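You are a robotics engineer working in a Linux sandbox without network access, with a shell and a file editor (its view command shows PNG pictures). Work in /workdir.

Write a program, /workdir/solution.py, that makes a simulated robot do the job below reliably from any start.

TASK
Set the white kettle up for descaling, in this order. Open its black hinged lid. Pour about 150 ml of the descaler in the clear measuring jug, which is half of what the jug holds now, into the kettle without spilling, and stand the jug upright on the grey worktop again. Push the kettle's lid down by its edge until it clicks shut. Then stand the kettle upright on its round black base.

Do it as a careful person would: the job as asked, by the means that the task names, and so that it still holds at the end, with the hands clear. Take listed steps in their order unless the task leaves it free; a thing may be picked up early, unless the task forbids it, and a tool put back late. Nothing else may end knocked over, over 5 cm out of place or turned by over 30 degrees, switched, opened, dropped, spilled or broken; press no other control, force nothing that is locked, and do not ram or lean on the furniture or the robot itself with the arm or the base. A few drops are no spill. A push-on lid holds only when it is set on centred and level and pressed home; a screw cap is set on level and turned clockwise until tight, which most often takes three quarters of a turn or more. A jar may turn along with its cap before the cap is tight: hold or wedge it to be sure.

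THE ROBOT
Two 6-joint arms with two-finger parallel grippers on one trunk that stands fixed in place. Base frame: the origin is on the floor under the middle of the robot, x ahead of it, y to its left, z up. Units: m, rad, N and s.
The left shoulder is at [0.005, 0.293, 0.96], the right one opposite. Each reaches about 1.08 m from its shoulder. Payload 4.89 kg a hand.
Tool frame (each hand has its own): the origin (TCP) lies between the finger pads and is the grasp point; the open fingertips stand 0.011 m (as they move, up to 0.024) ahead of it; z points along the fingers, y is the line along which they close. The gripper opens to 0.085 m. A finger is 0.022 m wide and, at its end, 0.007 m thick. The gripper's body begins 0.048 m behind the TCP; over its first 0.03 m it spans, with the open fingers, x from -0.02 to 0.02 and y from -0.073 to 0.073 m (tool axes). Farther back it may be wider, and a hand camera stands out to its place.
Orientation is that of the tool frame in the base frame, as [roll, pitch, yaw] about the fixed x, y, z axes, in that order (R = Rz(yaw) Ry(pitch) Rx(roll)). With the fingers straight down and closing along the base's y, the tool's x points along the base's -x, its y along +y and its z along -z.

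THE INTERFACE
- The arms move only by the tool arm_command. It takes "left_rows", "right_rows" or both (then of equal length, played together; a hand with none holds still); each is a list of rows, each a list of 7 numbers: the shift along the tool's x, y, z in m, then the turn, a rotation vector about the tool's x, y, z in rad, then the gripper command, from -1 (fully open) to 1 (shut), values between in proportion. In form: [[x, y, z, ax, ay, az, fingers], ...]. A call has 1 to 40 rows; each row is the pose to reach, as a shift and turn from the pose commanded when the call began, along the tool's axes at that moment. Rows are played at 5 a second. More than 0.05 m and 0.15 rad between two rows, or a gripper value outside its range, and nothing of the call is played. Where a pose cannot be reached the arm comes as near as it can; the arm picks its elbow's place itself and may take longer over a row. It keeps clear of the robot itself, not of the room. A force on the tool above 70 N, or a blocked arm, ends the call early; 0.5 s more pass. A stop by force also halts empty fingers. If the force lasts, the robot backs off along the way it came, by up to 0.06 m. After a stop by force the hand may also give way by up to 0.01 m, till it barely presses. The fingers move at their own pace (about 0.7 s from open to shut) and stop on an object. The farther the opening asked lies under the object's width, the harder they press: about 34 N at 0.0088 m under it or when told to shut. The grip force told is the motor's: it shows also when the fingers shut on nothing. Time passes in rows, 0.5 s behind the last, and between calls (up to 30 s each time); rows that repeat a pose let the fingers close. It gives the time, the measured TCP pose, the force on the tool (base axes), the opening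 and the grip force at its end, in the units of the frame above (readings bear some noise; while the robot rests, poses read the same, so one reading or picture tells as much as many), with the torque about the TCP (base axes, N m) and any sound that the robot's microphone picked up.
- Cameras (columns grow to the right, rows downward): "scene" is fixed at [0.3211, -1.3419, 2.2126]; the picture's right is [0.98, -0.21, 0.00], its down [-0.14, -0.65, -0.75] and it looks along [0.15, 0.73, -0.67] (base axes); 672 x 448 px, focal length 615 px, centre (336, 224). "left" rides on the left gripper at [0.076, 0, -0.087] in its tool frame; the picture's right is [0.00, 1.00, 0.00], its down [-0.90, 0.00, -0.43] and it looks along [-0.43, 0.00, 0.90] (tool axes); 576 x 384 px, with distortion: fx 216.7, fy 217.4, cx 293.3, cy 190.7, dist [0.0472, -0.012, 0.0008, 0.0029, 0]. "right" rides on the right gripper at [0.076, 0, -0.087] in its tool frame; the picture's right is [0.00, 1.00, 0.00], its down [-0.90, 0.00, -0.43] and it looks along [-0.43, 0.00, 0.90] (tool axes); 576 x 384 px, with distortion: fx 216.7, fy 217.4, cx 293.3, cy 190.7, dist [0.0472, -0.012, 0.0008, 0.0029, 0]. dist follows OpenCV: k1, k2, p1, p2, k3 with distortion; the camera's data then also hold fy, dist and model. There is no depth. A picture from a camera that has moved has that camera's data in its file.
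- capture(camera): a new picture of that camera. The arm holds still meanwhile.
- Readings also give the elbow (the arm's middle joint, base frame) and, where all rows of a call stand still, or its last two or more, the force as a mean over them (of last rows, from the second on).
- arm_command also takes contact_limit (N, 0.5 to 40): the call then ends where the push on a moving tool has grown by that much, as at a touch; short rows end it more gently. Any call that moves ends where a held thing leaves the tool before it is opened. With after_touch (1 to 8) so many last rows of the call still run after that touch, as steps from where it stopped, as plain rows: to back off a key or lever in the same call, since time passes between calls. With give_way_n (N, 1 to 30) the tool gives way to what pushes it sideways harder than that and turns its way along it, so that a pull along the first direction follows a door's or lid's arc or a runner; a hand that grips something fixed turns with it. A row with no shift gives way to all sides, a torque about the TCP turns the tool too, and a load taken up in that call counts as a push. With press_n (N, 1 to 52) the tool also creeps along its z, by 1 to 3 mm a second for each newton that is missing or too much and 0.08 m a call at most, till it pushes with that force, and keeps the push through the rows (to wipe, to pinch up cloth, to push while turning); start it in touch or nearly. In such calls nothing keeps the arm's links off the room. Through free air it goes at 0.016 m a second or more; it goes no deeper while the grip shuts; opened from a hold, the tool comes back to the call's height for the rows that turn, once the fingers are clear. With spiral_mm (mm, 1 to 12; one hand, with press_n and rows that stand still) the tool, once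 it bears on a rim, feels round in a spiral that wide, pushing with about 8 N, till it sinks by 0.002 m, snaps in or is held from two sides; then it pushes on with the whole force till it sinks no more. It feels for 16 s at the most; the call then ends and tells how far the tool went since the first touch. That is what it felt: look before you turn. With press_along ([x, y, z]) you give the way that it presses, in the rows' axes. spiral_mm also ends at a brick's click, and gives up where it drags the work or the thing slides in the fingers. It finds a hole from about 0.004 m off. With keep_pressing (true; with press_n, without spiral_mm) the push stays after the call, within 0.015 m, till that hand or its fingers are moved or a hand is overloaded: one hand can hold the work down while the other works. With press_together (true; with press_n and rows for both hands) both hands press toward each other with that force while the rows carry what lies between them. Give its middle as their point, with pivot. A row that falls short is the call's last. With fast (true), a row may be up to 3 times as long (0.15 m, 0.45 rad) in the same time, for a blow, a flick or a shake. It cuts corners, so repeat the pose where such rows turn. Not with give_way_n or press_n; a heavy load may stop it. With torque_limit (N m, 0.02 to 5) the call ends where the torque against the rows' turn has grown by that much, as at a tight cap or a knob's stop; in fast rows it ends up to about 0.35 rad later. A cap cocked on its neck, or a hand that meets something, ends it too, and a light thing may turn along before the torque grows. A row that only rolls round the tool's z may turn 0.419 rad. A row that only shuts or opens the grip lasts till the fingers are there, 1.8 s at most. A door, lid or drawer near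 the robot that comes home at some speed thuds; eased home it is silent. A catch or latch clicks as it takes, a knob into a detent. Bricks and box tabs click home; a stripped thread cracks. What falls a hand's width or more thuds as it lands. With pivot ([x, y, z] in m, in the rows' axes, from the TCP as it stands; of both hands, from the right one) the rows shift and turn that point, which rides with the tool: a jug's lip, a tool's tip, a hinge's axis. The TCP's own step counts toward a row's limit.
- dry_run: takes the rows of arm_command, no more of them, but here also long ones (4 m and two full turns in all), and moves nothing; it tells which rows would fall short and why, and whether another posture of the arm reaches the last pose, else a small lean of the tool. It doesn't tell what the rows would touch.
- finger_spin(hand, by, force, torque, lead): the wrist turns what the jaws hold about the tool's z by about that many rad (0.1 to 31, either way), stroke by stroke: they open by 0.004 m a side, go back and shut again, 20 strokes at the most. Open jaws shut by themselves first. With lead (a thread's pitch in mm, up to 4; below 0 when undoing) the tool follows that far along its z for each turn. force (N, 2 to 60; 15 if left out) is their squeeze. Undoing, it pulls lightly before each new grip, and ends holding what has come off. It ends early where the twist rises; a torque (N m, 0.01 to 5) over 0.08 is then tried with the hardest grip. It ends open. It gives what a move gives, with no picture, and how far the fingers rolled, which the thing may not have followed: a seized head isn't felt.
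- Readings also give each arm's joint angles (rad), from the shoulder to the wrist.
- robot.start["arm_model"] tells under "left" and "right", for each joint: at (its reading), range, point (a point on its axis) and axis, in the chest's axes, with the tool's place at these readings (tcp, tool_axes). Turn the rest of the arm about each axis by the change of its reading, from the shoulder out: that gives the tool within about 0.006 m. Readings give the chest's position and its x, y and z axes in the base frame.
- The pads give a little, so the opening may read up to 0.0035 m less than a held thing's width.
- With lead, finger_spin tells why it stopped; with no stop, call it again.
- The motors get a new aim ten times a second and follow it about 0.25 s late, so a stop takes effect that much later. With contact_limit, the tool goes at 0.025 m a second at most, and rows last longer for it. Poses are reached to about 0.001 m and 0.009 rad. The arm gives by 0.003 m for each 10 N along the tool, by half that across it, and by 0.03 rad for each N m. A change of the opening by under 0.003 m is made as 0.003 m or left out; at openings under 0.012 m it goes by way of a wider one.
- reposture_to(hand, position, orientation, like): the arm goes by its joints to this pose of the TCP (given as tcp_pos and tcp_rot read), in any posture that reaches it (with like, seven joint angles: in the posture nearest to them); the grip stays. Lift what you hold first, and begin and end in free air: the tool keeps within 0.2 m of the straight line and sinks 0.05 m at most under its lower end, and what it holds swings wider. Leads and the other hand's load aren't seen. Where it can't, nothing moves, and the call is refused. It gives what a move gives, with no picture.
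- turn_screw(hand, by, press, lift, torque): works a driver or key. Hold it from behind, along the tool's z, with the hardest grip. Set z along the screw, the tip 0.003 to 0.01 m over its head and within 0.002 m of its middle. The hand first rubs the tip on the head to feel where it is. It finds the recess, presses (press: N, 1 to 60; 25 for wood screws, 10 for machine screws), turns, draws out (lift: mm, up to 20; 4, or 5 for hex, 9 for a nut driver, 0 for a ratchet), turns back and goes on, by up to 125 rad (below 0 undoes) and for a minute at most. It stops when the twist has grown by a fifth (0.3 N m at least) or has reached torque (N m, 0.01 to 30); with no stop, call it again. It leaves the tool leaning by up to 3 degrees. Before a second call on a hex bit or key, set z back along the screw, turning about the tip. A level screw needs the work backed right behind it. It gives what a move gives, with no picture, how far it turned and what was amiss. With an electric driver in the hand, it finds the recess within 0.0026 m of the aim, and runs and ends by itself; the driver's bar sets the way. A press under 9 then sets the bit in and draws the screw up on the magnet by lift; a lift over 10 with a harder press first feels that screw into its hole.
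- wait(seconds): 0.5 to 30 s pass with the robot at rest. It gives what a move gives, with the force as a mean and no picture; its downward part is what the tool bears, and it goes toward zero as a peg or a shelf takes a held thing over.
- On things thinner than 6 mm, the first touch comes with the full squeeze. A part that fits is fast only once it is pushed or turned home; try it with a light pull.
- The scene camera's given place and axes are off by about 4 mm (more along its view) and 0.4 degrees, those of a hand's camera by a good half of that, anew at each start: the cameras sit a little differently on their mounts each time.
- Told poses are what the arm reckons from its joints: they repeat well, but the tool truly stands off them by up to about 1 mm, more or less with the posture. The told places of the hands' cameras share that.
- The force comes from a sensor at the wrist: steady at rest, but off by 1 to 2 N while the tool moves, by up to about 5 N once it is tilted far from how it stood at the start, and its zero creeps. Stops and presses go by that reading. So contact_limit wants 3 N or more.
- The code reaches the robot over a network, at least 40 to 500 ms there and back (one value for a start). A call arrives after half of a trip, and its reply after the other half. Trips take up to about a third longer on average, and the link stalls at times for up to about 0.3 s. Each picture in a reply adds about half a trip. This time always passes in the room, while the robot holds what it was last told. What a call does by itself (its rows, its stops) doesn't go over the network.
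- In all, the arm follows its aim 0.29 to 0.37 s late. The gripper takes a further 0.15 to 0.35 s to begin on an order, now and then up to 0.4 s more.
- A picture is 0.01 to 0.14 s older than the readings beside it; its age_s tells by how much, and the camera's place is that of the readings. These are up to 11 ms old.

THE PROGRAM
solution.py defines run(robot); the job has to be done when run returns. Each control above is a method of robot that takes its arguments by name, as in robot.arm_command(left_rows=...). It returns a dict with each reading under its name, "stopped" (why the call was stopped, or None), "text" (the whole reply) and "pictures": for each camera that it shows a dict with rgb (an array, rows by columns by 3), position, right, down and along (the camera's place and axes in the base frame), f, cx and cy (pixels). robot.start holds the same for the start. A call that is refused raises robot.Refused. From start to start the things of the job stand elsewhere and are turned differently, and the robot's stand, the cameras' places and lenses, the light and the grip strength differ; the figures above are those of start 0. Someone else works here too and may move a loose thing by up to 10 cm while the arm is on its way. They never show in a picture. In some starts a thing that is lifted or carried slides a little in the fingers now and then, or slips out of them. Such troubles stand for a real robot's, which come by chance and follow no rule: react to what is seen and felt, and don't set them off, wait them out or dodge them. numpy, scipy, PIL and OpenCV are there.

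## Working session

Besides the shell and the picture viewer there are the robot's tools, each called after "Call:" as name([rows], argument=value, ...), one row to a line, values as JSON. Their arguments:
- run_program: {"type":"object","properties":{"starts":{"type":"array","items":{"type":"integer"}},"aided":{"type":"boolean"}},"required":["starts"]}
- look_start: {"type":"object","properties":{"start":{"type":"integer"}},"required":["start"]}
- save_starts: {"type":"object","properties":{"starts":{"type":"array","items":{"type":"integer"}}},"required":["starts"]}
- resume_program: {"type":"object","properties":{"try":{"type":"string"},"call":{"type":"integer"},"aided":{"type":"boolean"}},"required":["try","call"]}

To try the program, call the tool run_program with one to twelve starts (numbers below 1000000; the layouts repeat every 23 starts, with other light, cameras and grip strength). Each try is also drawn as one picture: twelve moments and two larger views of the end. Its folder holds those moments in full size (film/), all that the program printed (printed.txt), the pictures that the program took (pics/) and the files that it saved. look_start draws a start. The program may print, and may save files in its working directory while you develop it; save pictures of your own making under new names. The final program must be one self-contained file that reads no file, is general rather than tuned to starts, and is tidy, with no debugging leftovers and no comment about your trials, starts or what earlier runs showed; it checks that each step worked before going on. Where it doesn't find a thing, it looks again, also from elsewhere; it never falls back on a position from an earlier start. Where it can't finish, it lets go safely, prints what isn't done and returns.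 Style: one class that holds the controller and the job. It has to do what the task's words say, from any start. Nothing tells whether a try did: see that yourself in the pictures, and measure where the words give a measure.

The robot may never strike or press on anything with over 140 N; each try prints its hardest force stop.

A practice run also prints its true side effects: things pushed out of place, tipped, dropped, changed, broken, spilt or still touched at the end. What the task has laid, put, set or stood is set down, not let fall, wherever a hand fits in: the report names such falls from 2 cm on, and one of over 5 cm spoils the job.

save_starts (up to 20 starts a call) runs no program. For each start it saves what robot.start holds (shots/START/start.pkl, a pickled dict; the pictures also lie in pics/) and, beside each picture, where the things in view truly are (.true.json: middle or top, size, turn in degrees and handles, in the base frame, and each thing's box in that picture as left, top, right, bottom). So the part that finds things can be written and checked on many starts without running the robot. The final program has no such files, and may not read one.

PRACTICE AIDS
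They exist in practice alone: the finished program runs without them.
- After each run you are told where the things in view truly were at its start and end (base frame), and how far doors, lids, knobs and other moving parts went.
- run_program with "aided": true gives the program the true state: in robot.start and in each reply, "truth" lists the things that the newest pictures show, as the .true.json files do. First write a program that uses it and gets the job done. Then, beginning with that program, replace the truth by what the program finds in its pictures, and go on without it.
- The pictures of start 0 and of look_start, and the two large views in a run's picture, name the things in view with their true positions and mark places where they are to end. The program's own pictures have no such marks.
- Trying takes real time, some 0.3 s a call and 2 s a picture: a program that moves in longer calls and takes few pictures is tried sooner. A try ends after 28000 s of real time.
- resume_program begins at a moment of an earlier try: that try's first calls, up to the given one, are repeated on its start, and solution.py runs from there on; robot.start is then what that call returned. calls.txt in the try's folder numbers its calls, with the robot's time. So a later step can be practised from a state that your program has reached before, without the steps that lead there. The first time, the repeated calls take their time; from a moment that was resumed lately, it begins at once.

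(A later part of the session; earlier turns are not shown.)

View /workdir/dev/m_scene0.png

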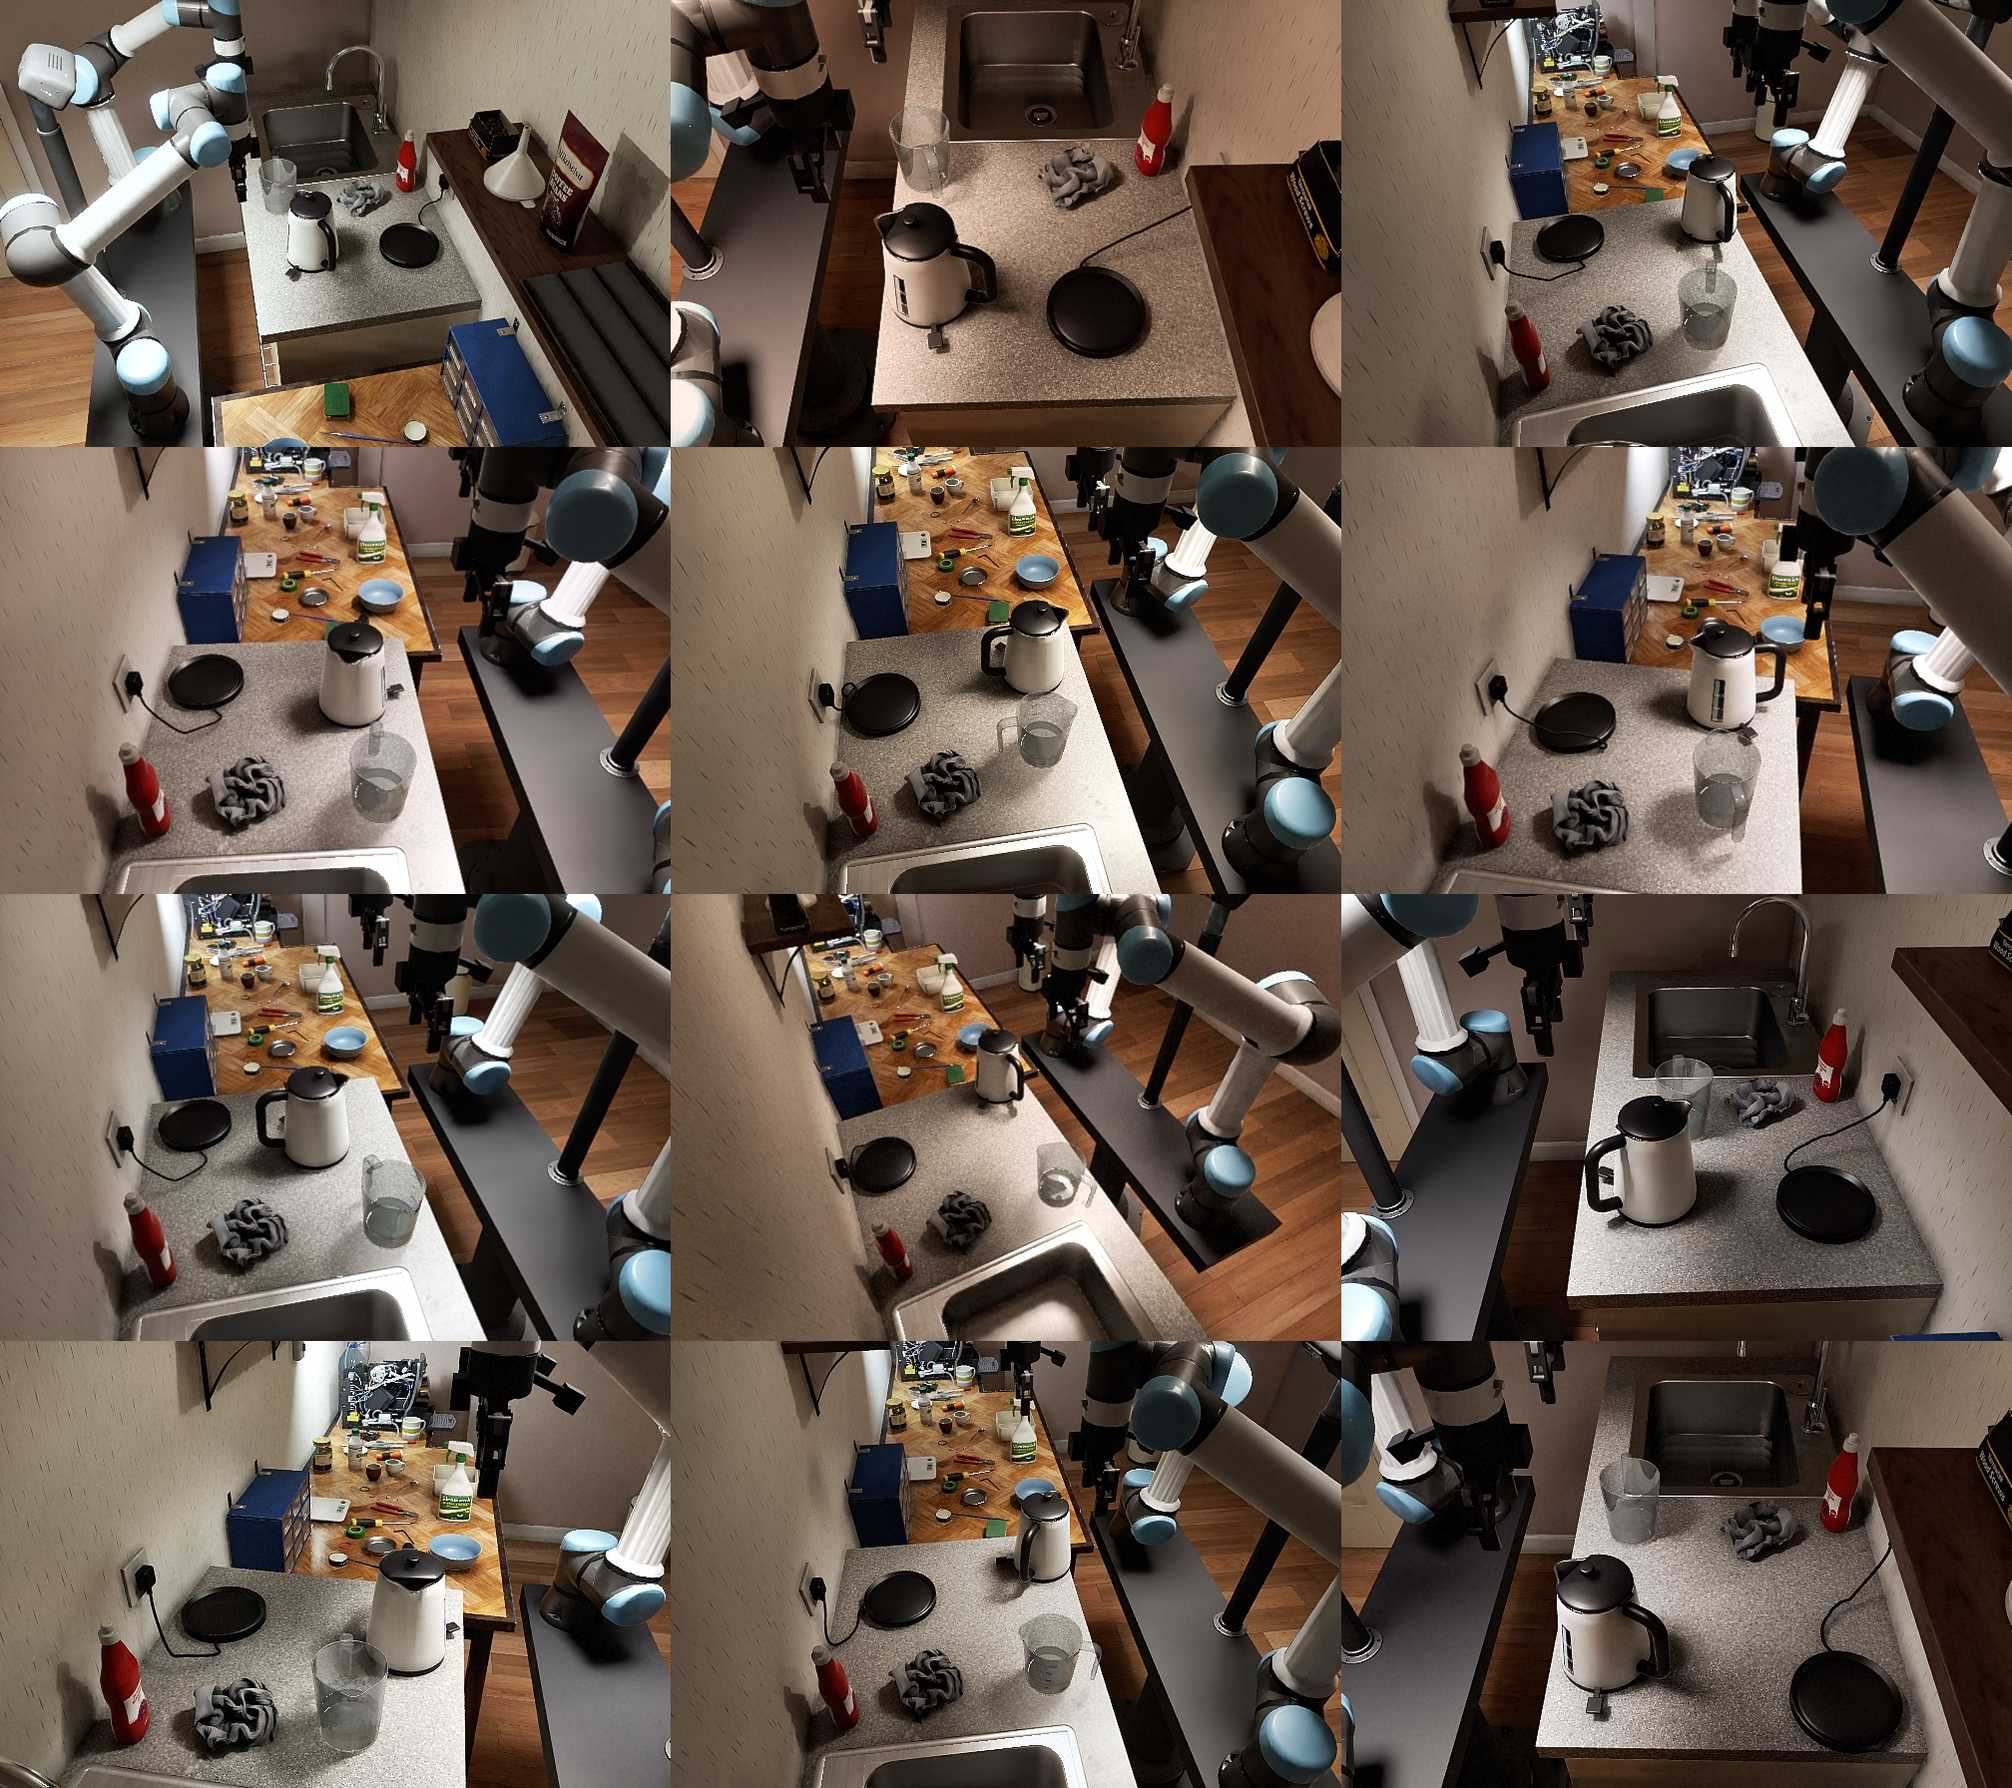

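View /workdir/dev/m_left0.png

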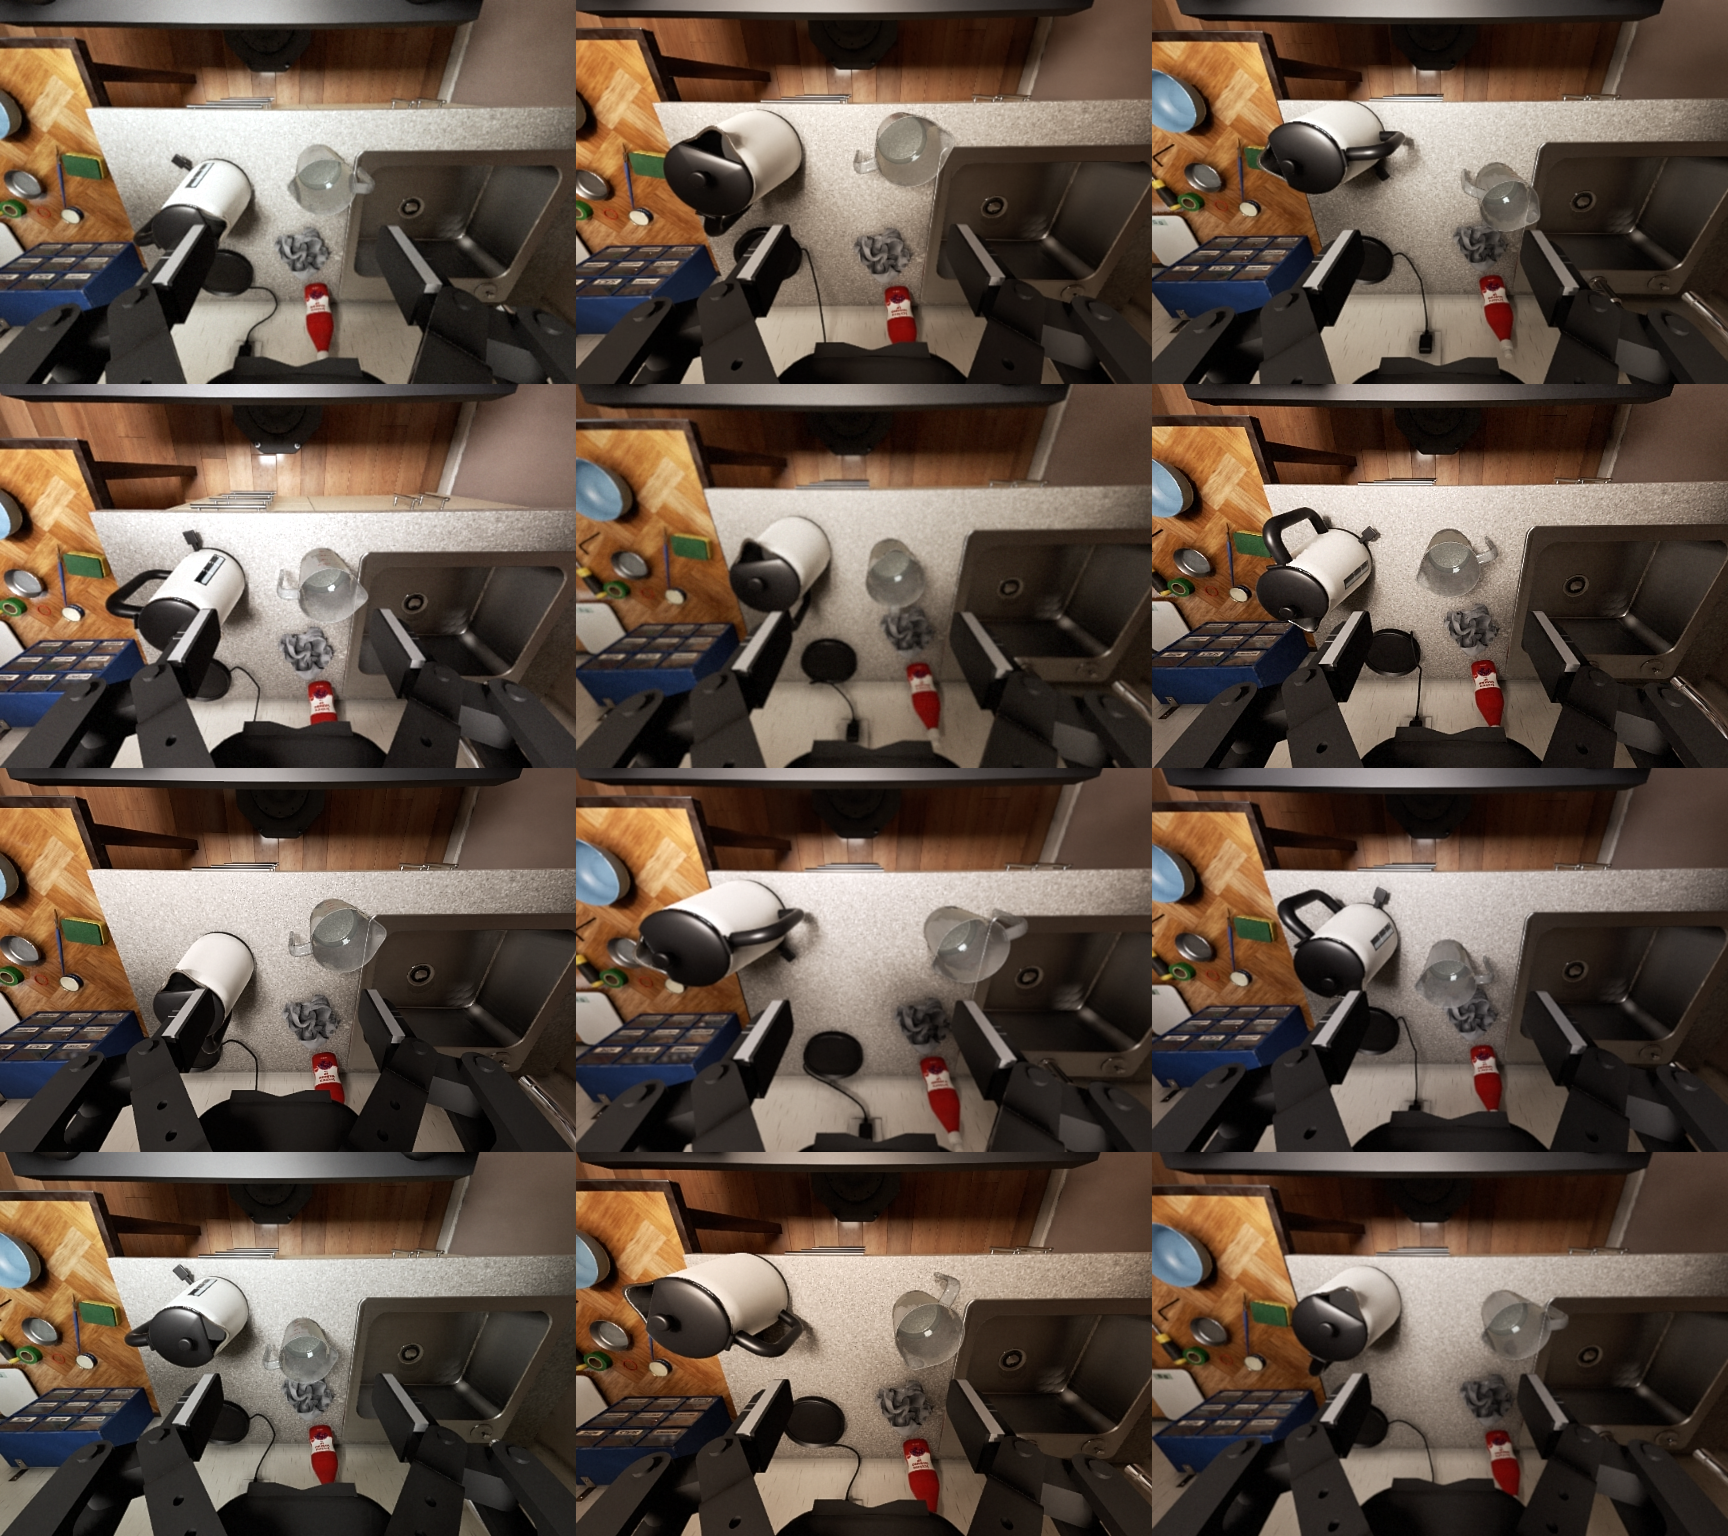

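View /workdir/dev/m_scene1.png

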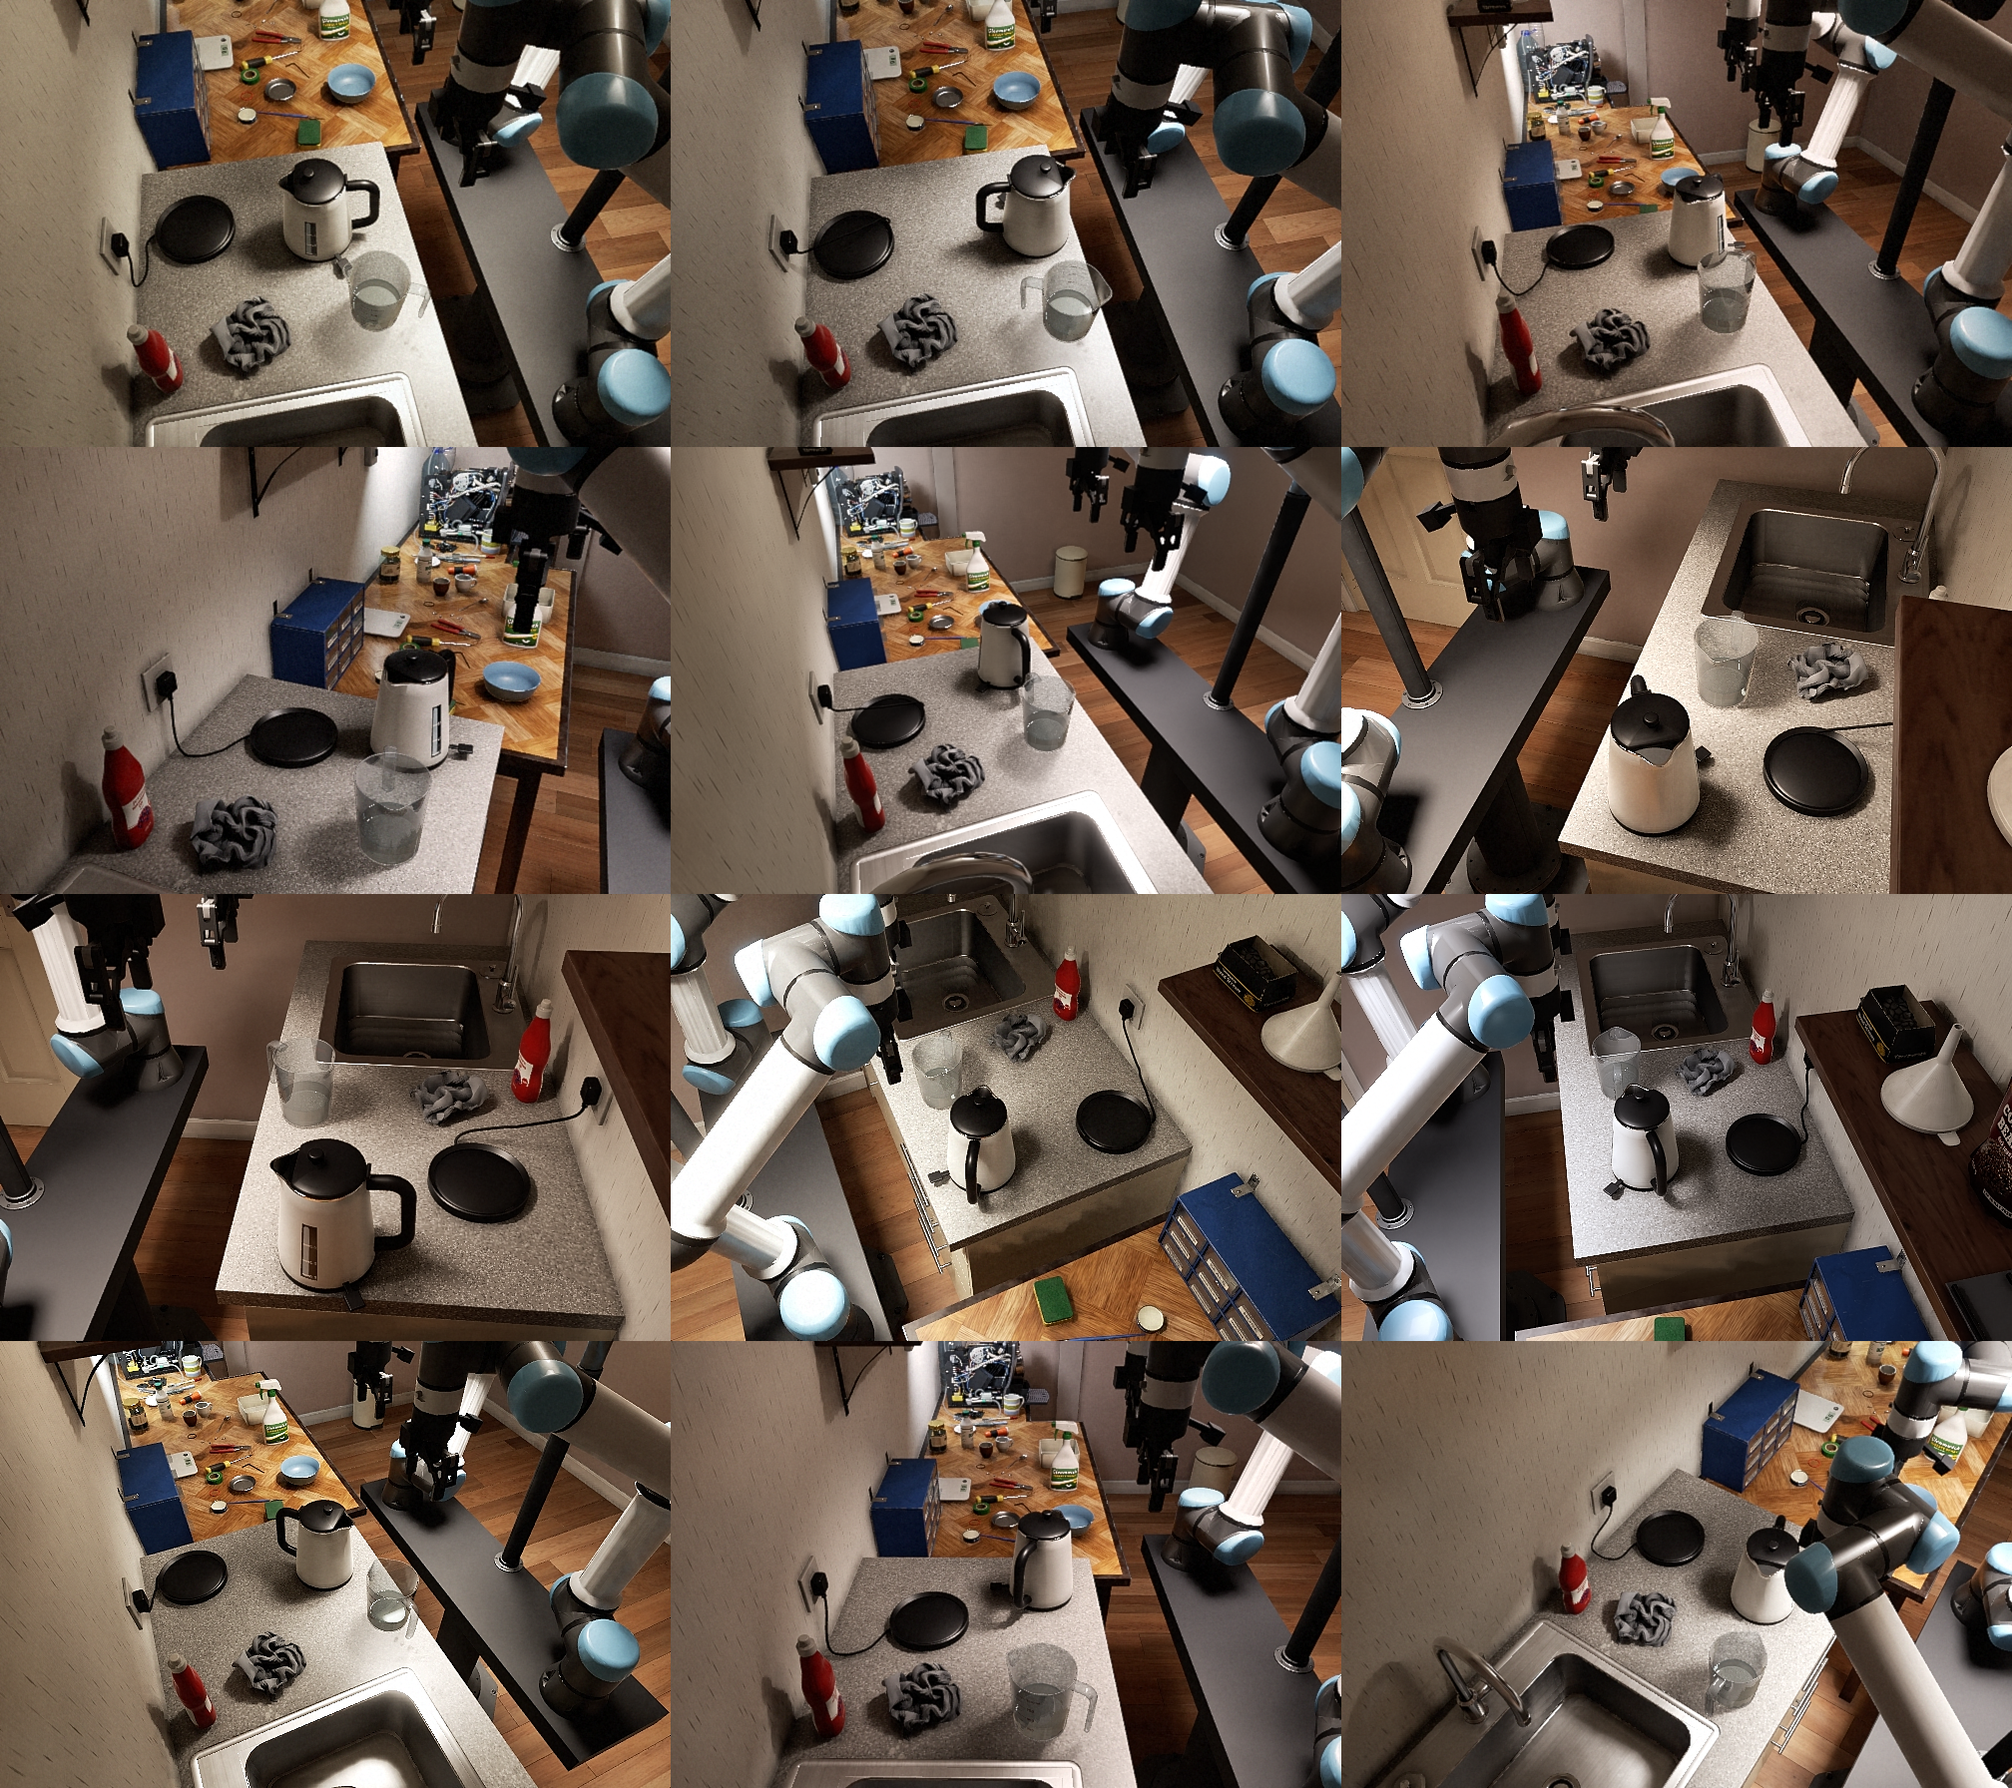

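```bash
cd /workdir; cat > dev/base.py <<'E'
import numpy as np, pickle, time
from scipy.spatial.transform import Rotation as Rot
Z=np.array([0,0,1.])
def unit(v):
    v=np.asarray(v,float); return v/np.linalg.norm(v)
def pose(p,R):
    T=np.eye(4);T[:3,:3]=R;T[:3,3]=p;return T
def frame(p,z,x):
    z=unit(z);x=np.asarray(x,float);x=unit(x-z*(x@z));return pose(p,np.c_[x,np.cross(z,x),z])
def heading(a): return np.array([np.cos(a),np.sin(a),0.])
def turn(axis,ang,about=(0,0,0)):
    R=Rot.from_rotvec(unit(axis)*ang).as_matrix();about=np.asarray(about,float)
    return pose(about-R@about,R)
def shift(v): return pose(v,np.eye(3))
inv=np.linalg.inv
def ik(hand,T,branch=1):
    s=1 if hand=='left' else -1
    b=np.array([0.06,s*0.42,0.96]);tz=T[:3,2]
    P=T[:3,3]-0.242*tz-b
    rho=np.hypot(P[0],P[1])
    if rho<0.14: return None
    psi=np.arctan2(P[1],P[0])+s*np.arcsin(0.134/rho)
    u=heading(psi);v=np.cross(Z,u)
    q5=branch*np.arccos(np.clip(-s*v@tz,-1,1))
    n=-(tz+s*v*np.cos(q5))/np.sin(q5)
    phi=np.arctan2(n@u,n[2]);w=u*np.cos(phi)-Z*np.sin(phi)
    a,h=(P-0.1*w)@u,(P-0.1*w)[2]
    c=(a*a+h*h-0.425**2-0.392**2)/(2*0.425*0.392)
    if abs(c)>1: return None
    q3=np.arccos(c);q1=np.arctan2(a,h)-np.arctan2(0.392*np.sin(q3),0.425+0.392*c)
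    q4=(q1+q3-phi+1.34)%(2*np.pi)-1.34
    q6=np.arctan2(np.cross(-w,T[:3,0])@(-s*tz),-w@T[:3,0])
    return np.array([-s*psi,q1,0,q3,q4,q5,q6])
class Base:
    def __init__(s,robot):
        s.robot=robot;s.last=robot.start
        s.cmd={h:s.tool(h) for h in('left','right')};s.grip={'left':-1.,'right':-1.}
        s.log=[];s.truth={};s.note(robot.start)
    def note(s,r):
        if 'left_tcp_pos' in r or 'right_tcp_pos' in r: s.last={**s.last,**r}
        for t in r.get('truth',[]) or []:
            s.truth[t['name']]=t
        return r
    def tool(s,h):
        return pose(s.last[h+'_tcp_pos'],Rot.from_euler('xyz',s.last[h+'_tcp_rot']).as_matrix())
    def play(s,h,Ts,grip=None,**kw):
        if grip is not None: s.grip[h]=grip
        for i in range(0,len(Ts),40):
            I=inv(s.cmd[h]);rows=[]
            for T in Ts[i:i+40]:
                D=I@T;rows.append([*map(float,D[:3,3]),*map(float,Rot.from_matrix(D[:3,:3]).as_rotvec()),float(s.grip[h])])
            r=s.note(s.robot.arm_command(**{h+'_rows':rows},**kw))
            if r['stopped'] or 'press_n' in kw or 'give_way_n' in kw:
                s.cmd[h]=s.tool(h)
                if r['stopped']: print('STOP',r['stopped']);return r
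            else: s.cmd[h]=Ts[i:i+40][-1]
        return r
    def line(s,A,B,step=0.04,ang=0.13):
        rv=Rot.from_matrix(A[:3,:3].T@B[:3,:3]).as_rotvec()
        n=max(1,int(np.ceil(max(np.linalg.norm(B[:3,3]-A[:3,3])/step,np.linalg.norm(rv)/ang))))
        return [pose(A[:3,3]+(B[:3,3]-A[:3,3])*k/n,A[:3,:3]@Rot.from_rotvec(rv*k/n).as_matrix()) for k in range(1,n+1)]
    def go(s,h,*Ts,step=0.04,ang=0.13,grip=None,hold=0,**kw):
        L=[];A=s.cmd[h]
        for T in Ts: L+=s.line(A,T,step,ang);A=T
        return s.play(h,L+[A]*hold,grip,**kw)
    def repost(s,h,T,branch=1):
        q=ik(h,T,branch)
        r=s.note(s.robot.reposture_to(hand=h,position=T[:3,3].tolist(),orientation=Rot.from_matrix(T[:3,:3]).as_euler('xyz').tolist(),like=q.tolist()))
        s.cmd[h]=T if not r['stopped'] else s.tool(h)
        return r
    def jaws(s,h,g,n=1): return s.play(h,[s.cmd[h]]*n,g)
    def snap(s,c,tag=''):
        r=s.note(s.robot.capture(camera=c));p=r['pictures'][c]
        s.log.append(dict(tag=tag,cam=c,pic=p,truth=r.get('truth'),tool={h:s.tool(h) for h in s.cmd}))
        return p
    def save(s): pickle.dump(s.log,open('log.pkl','wb'))
    def show(s,h,tag=''):
        L=s.last
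        print(tag,'t',L['time'],'p',L[h+'_tcp_pos'],'r',L[h+'_tcp_rot'],'F',L[h+'_contact_force'],'M',L[h+'_moment'],'gap',L[h+'_finger_gap'],L[h+'_gripper_force'])
    def things(s):
        t=s.truth;l=t['kettle lid'];k=t['kettle'];j=t['measuring jug']
        s.kyaw=np.radians(k['yaw']);s.kp=np.array(l['pivot'])-0.058*heading(s.kyaw);s.kp[2]=0.91
        s.jyaw=np.radians(j['yaw']);s.jp=np.array(j['centre'])-0.02*heading(s.jyaw);s.jp[2]=0.91
def view(target,az,el,dist):
    """tool pose whose camera stands at az/el/dist from target, target 12 deg above the picture's middle, camera on top"""
    d=-(heading(az)*np.cos(el)+Z*np.sin(el));up=-heading(az)*np.sin(el)+Z*np.cos(el)
    a=np.radians(13);z=d*np.cos(a)+up*np.sin(a);x=up*np.cos(a)-d*np.sin(a)
    c=np.asarray(target)-d*dist
    return frame(c-0.076*x+0.087*z,z,x)
E
cat > dev/e1.py <<'E'
def run(robot):
    s=Base(robot);s.things()
    print(s.truth)
    print(ik('left',s.tool('left')),ik('right',s.tool('right')))
    home=dict(s.cmd)
    r=s.go('right',shift([-0.05,-0.25,0.05])@home['right']);print(r['text'],r['pictures'].keys(), r.keys())
    tj=s.jp+Z*0.08
    for az,el,d in [(0,90,0.27),(0,60,0.27),(0,35,0.27),(45,45,0.27),(90,40,0.27),(135,40,0.27),(170,40,0.27),(170,15,0.25)]:
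        T=view(tj,np.radians(az),np.radians(el),d)
        print(az,el,T[:3,3],ik('left',T))
        try:
            s.go('left',shift([0,0,max(0,1.2-s.cmd['left'][2,3])])@s.cmd['left'])
            r=s.repost('left',shift([0,0,max(0,1.2-T[2,3])])@T)
            if az==0 and el==90: print(r['text'])
            s.go('left',T)
            s.snap('left',f'jug{az}_{el}')
        except robot.Refused as e: print('refused',e)
    s.go('left',shift([0,0,0.25])@s.cmd['left'])
    s.repost('left',shift([-0.05,0.3,0.05])@home['left'])
    tk=s.kp+Z*0.14
    for az,el,d in [(-73,90,0.27),(-73,45,0.3),(-120,35,0.3),(-163,35,0.3),(-163,8,0.28)]:
        T=view(tk,np.radians(az),np.radians(el),d)
        print(az,el,T[:3,3],ik('right',T))
        try:
            s.go('right',shift([0,0,max(0,1.25-s.cmd['right'][2,3])])@s.cmd['right'])
            r=s.repost('right',shift([0,0,max(0,1.25-T[2,3])])@T)
            s.go('right',T)
            s.snap('right',f'ket{az}_{el}')
        except robot.Refused as e: print('refused',e)
    r=robot.wait(seconds=2);print(r['text'])
    s.save()
E
cat dev/base.py dev/e1.py > solution.py
```

```text
(no output)
```

Call:
run_program(starts=[0], aided=true)

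```text
start 0: the program crashed; ended at 12 s after 10 calls; force stops 0; side effects: none; picture: runs/004_start0/film.png
truly, at the start (base frame, m): kettle lid middle [0.527, -0.05, 1.109], turned to -0.0 degrees (shut 0.0, open 82.0); measuring jug middle [0.464, 0.215, 0.982], turned 87.0 degrees; kettle middle [0.535, -0.077, 1.008], turned -73.0 degrees; sink unit worktop top [0.649, -0.025, 0.91], turned -90.0 degrees; kettle base top [0.818, -0.075, 0.927], turned -155.0 degrees; kettle switch middle [0.45, -0.128, 0.932], turned to -0.0 degrees (shut 0.0, open 14.0)
truly, at the end (base frame, m): kettle lid middle [0.527, -0.05, 1.109], turned to -0.0 degrees (shut 0.0, open 82.0); measuring jug middle [0.464, 0.215, 0.982], turned 87.0 degrees; kettle middle [0.535, -0.077, 1.008], turned -73.0 degrees; sink unit worktop top [0.649, -0.025, 0.91], turned -90.0 degrees; kettle base top [0.818, -0.075, 0.927], turned -155.0 degrees; crumpled cloth middle [0.723, 0.171, 0.942], turned -150.0 degrees; washing-up liquid middle [0.891, 0.215, 1.022], turned -80.0 degrees; kettle plug middle [0.949, 0.01, 1.08], turned -90.0 degrees; tap spout middle [0.811, 0.56, 1.182], turned to 0.0 degrees (shut 0.0, open 60.0); kettle base cord middle [0.924, 0.043, 0.957]; kettle switch middle [0.45, -0.128, 0.932], turned to -0.0 degrees (shut 0.0, open 14.0)
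truly, parts that move: kettle lid turns from 0 (shut) to 82 (open) degrees: -0 at the start, -0 to -0 on the way, -0 at the end; kettle switch turns from 0 (shut) to 14 (open) degrees: -0 at the start, -0 to -0 on the way, -0 at the end; tap spout turns from 0 (shut) to 60 (open) degrees: 0 at the start, 0 to 0 on the way, 0 at the end; top sink unit drawer slides from 0 (shut) to 475 (open) mm: 0 at the start, 0 to 0 on the way, 0 at the end; tap lever turns from 0 (shut) to 40 (open) degrees: -0 at the start, -0 to -0 on the way, -0 at the end
orce: 0.1
right_joint angles: [-0.721, -0.485, 0.0, 1.288, 0.803, 1.566, -0.721]
right_elbow: [-0.084, -0.2842, 1.3361]
right joints allow a turn about the tool's z of: [3.665, -2.269]
chest position: [-0.0, -0.0001, 0.9598]
chest axes: [[1.0, 0.0, 0.0], [0.0, 1.0, 0.0], [0.0, 0.0, 1.0]] dict_keys([]) dict_keys(['stopped', 'text', 'time', 'left_tcp_pos', 'left_tcp_rot', 'left_contact_force', 'left_moment', 'left_finger_gap', 'left_gripper_force', 'left_joint angles', 'left_elbow', 'right_tcp_pos', 'right_tcp_rot', 'right_contact_force', 'right_moment', 'right_finger_gap', 'right_gripper_force', 'right_joint angles', 'right_elbow', "right joints allow a turn about the tool's z of", 'chest position', 'chest axes', 'truth', 'pictures'])
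0 90 [0.51743466 0.19502741 1.15813352] [0.17208167 0.12944839 0.         1.3527979  1.25859316 1.53226761
 0.16775456]
time: 4.5
left_tcp_pos: [0.5173, 0.1954, 1.1996]
left_tcp_rot: [-3.142, -0.23, 3.138]
left_contact_force: [-1.0, -0.1, -0.9]
left_moment: [-0.01, -0.11, -0.02]
left_finger_gap: 0.0853
left_gripper_force: 0.0
left_joint angles: [0.171, 0.145, 0.0, 1.229, 1.147, 1.532, 0.164]
left_elbow: [0.119, 0.4029, 1.3811]
right_tcp_pos: [0.2876, -0.4402, 1.3659]
right_tcp_rot: [-3.141, 0.0, 3.14]
right_contact_force: [0.0, -0.4, -0.4]
right_moment: [0.06, -0.02, 0.0]
right_finger_gap: 0.0853
right_gripper_force: 0.2
right_joint angles: [-0.716, -0.483, 0.0, 1.288, 0.805, 1.571, -0.714]
right_elbow: [-0.084, -0.2849, 1.3361]
chest position: [0.0001, -0.0001, 0.9598]
chest axes: [[1.0, -0.0001, 0.0], [0.0001, 1.0, 0.0], [0.0, 0.0, 1.0]]
0 60 [0.5942023  0.19502741 1.10836721] [0.12782396 0.66159488 0.         0.76089138 0.6760794  1.4837479
 0.09372165]
0 35 [0.63192944 0.19502741 1.04180889] None
Traceback (most recent call last):
  File "solution.py", line 102, in run
    r=s.repost('left',shift([0,0,max(0,1.2-T[2,3])])@T)
  File "solution.py", line 68, in repost
    r=s.note(s.robot.reposture_to(hand=h,position=T[:3,3].tolist(),orientation=Rot.from_matrix(T[:3,:3]).as_euler('xyz').tolist(),like=q.tolist()))
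                                                                                                                                       ^^^^^^^^
AttributeError: 'NoneType' object has no attribute 'tolist'
```

```bash
cd /workdir; sed -i 's/\[(0,90,0.27),(0,60,0.27),(0,35,0.27),(45,45,0.27),(90,40,0.27),(135,40,0.27),(170,40,0.27),(170,15,0.25)\]/[(0,90,0.27),(0,60,0.27),(45,55,0.27),(90,50,0.27),(87,25,0.27),(135,45,0.27),(177,45,0.27),(177,25,0.25)]/; s/;print(r\[.text.\],r\[.pictures.\].keys(), r.keys())//; s/if az==0 and el==90: print(r\[.text.\])/pass/; s/    print(s.truth)//; s/except robot.Refused as e/except Exception as e/; s/(-163,8,0.28)/(-163,15,0.28)/' dev/e1.py; cat dev/base.py dev/e1.py > solution.py
```

```text
(no output)
```

Call:
run_program(starts=[0], aided=true)

```text
start 0: the program ran to its end; ended at 93 s after 56 calls; force stops 0; side effects: none; picture: runs/005_start0/film.png
truly, at the start (base frame, m): kettle lid middle [0.527, -0.05, 1.109], turned to -0.0 degrees (shut 0.0, open 82.0); measuring jug middle [0.464, 0.215, 0.982], turned 87.0 degrees; kettle middle [0.535, -0.077, 1.008], turned -73.0 degrees; sink unit worktop top [0.649, -0.025, 0.91], turned -90.0 degrees; kettle base top [0.818, -0.075, 0.927], turned -155.0 degrees; kettle switch middle [0.45, -0.128, 0.932], turned to -0.0 degrees (shut 0.0, open 14.0)
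truly, at the end (base frame, m): kettle lid middle [0.527, -0.05, 1.109], turned to -0.0 degrees (shut 0.0, open 82.0); measuring jug middle [0.464, 0.215, 0.982], turned 87.0 degrees; kettle middle [0.535, -0.077, 1.008], turned -73.0 degrees; sink unit worktop top [0.649, -0.025, 0.91], turned -90.0 degrees; kettle base top [0.818, -0.075, 0.927], turned -155.0 degrees; kettle switch middle [0.45, -0.128, 0.932], turned to -0.0 degrees (shut 0.0, open 14.0); top sink unit drawer middle [0.586, -0.045, 0.779], slid to 0.0 (shut 0.0, open 0.475)
truly, parts that move: kettle lid turns from 0 (shut) to 82 (open) degrees: -0 at the start, -0 to -0 on the way, -0 at the end; kettle switch turns from 0 (shut) to 14 (open) degrees: -0 at the start, -0 to -0 on the way, -0 at the end; tap spout turns from 0 (shut) to 60 (open) degrees: 0 at the start, 0 to 0 on the way, 0 at the end; top sink unit drawer slides from 0 (shut) to 475 (open) mm: 0 at the start, 0 to 0 on the way, 0 at the end; tap lever turns from 0 (shut) to 40 (open) degrees: -0 at the start, -0 to -0 on the way, -0 at the end
1091  1.57040822
  0.30858624]
0 90 [0.51743466 0.19502741 1.15813352] [0.17208167 0.12944839 0.         1.3527979  1.25859316 1.53226761
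 0.16775456]
0 60 [0.5942023  0.19502741 1.10836721] [0.12782396 0.66159488 0.         0.76089138 0.6760794  1.4837479
 0.09372165]
45 55 [0.56270198 0.29477611 1.09647768] [-0.2174647   0.36480355  0.          1.28331238  0.8956238   1.15957299
  0.40351555]
90 50 [0.46295328 0.34483672 1.08377779] [-0.60991693 -0.14903337  0.          1.95242372  1.15343722  0.85709266
  0.71097074]
87 25 [0.4721333  0.37019257 1.0116794 ] [-0.70724483  0.21027263  0.          1.95052261  0.88938496  0.78234425
  0.21552345]
135 45 [0.35164583 0.30633486 1.0703642 ] [-1.31793844 -1.12737362  0.          2.38885853  0.57915185  0.75158072
  0.7323633 ]
177 45 [0.3057565  0.20326574 1.0703642 ] [ 0.68318186 -0.60795706  0.          2.68281411  2.98709918  2.0946101
 -2.77230882]
177 25 [0.30588943 0.20325878 1.00322703] [ 0.81012031  0.4302644   0.          2.84123204  4.55761509  2.30807705
 -2.94734754]
-73 90 [ 0.54297126 -0.10263513  1.21813352] [0.24932779 0.15152716 0.         1.2270307  1.36762427 1.34416258
 1.52217384]
-73 45 [ 0.57926755 -0.22135494  1.1515774 ] [-0.22932088  0.22520238  0.          1.42683963  0.9751523   0.74748707
  0.73979947]
-120 35 [ 0.43026708 -0.21815416  1.11901618] [-0.51652085 -0.66273101  0.          2.45762903  1.81241456  0.38403443
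  1.58968868]
-163 35 [ 0.34194897 -0.10712308  1.11901618] [ 0.75459813 -0.30320317  0.          2.55607919  3.40046395  1.9931072
 -2.95903224]
-163 15 [ 0.34901236 -0.10496358  1.04347937] [ 0.77574631  0.44708048  0.          2.63164902  4.61019601  2.04952029
 -3.12346813]
time: 92.7
left_tcp_pos: [0.3104, 0.4436, 1.3946]
left_tcp_rot: [3.14, -0.002, -3.141]
left_contact_force: [-0.2, -0.2, -0.6]
left_mean force: [-0.06, -0.13, -0.58]
left_moment: [0.01, -0.03, 0.01]
left_finger_gap: 0.0853
left_gripper_force: 0.1
left_joint angles: [-0.653, -0.382, 0.0, 1.148, 0.766, 1.574, -0.653]
left_elbow: [-0.0621, 0.318, 1.3539]
right_tcp_pos: [0.3489, -0.1051, 1.0431]
right_tcp_rot: [-3.1, -1.532, 0.255]
right_contact_force: [1.7, 3.1, -1.5]
right_mean force: [1.7, 2.94, -1.48]
right_moment: [-0.03, -0.16, -0.23]
right_finger_gap: 0.0853
right_gripper_force: 0.1
right_joint angles: [0.777, -0.26, 0.0, 2.421, 0.548, -2.051, 0.021]
right_elbow: [-0.0228, -0.4908, 1.3709]
chest position: [-0.0, -0.0001, 0.9598]
chest axes: [[1.0, 0.0, 0.0], [0.0, 1.0, 0.0], [0.0, 0.0, 1.0]]
```

```bash
cd /workdir; ls runs/005_start0 runs/005_start0/pics | head -60; head -20 runs/005_start0/calls.txt | cut -c1-200; cat > dev/mont.py <<'E'
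import sys,pickle,numpy as np,cv2
def mont(ims,cols,out,scale=1,labels=None):
    ims=[cv2.resize(np.ascontiguousarray(i),None,fx=scale,fy=scale,interpolation=cv2.INTER_CUBIC if scale>1 else cv2.INTER_AREA) for i in ims]
    h=max(i.shape[0] for i in ims);w=max(i.shape[1] for i in ims)
    M=np.zeros((h*((len(ims)+cols-1)//cols),w*cols,3),np.uint8)
    for k,i in enumerate(ims):
        y,x=(k//cols)*h,(k%cols)*w
        M[y:y+i.shape[0],x:x+i.shape[1]]=i
        if labels: cv2.putText(M,str(labels[k]),(x+4,y+14),0,0.5,(255,255,0),1)
    cv2.imwrite(out,M[...,::-1])
if __name__=='__main__':
    L=pickle.load(open(sys.argv[1]+'/log.pkl','rb'))
    pre=sys.argv[2] if len(sys.argv)>2 else ''
    L=[l for l in L if l['tag'].startswith(pre)]
    mont([l['pic']['rgb'] for l in L],int(sys.argv[3]) if len(sys.argv)>3 else 3,'/workdir/dev/o.png',float(sys.argv[4]) if len(sys.argv)>4 else 1,[l['tag'] for l in L])
E
python3 - <<'E'
import sys;sys.path.insert(0,'/workdir/dev')
from mont import *
L=pickle.load(open('/workdir/runs/005_start0/log.pkl','rb'))
J=[l for l in L if l['tag'].startswith('jug')]
mont([l['pic']['rgb'][40:260,180:400] for l in J],4,'/workdir/dev/o.png',2.2,[l['tag'] for l in J])
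J=[l for l in L if l['tag'].startswith('ket')]
mont([l['pic']['rgb'][20:280,150:430] for l in J],3,'/workdir/dev/o2.png',2,[l['tag'] for l in J])
E
```

```text
runs/005_start0:
calls.txt
film
film.png
log.pkl
pics
printed.txt
solution.py

runs/005_start0/pics:
000_left.json
000_left.png
000_right.json
000_right.png
000_scene.json
000_scene.png
006_left.json
006_left.png
011_left.json
011_left.png
016_left.json
016_left.png
020_left.json
020_left.png
025_left.json
025_left.png
030_left.json
030_left.png
035_left.json
035_left.png
040_left.json
040_left.png
048_right.json
048_right.png
052_right.json
052_right.png
057_right.json
057_right.png
063_right.json
063_right.png
068_right.json
068_right.png
1 2.1 s arm_command
2 3.0 s arm_command
3 5.1 s reposture_to
4 7.1 s arm_command
5 7.3 s capture
6 8.5 s arm_command
7 10.5 s reposture_to
8 11.8 s arm_command
9 12.0 s capture
10 13.4 s arm_command
11 15.3 s reposture_to
12 16.7 s arm_command
13 16.8 s capture
14 18.2 s arm_command
15 19.9 s reposture_to
16 21.3 s arm_command
17 21.4 s capture
18 22.8 s arm_command
19 24.3 s reposture_to
20 26.2 s arm_command
```

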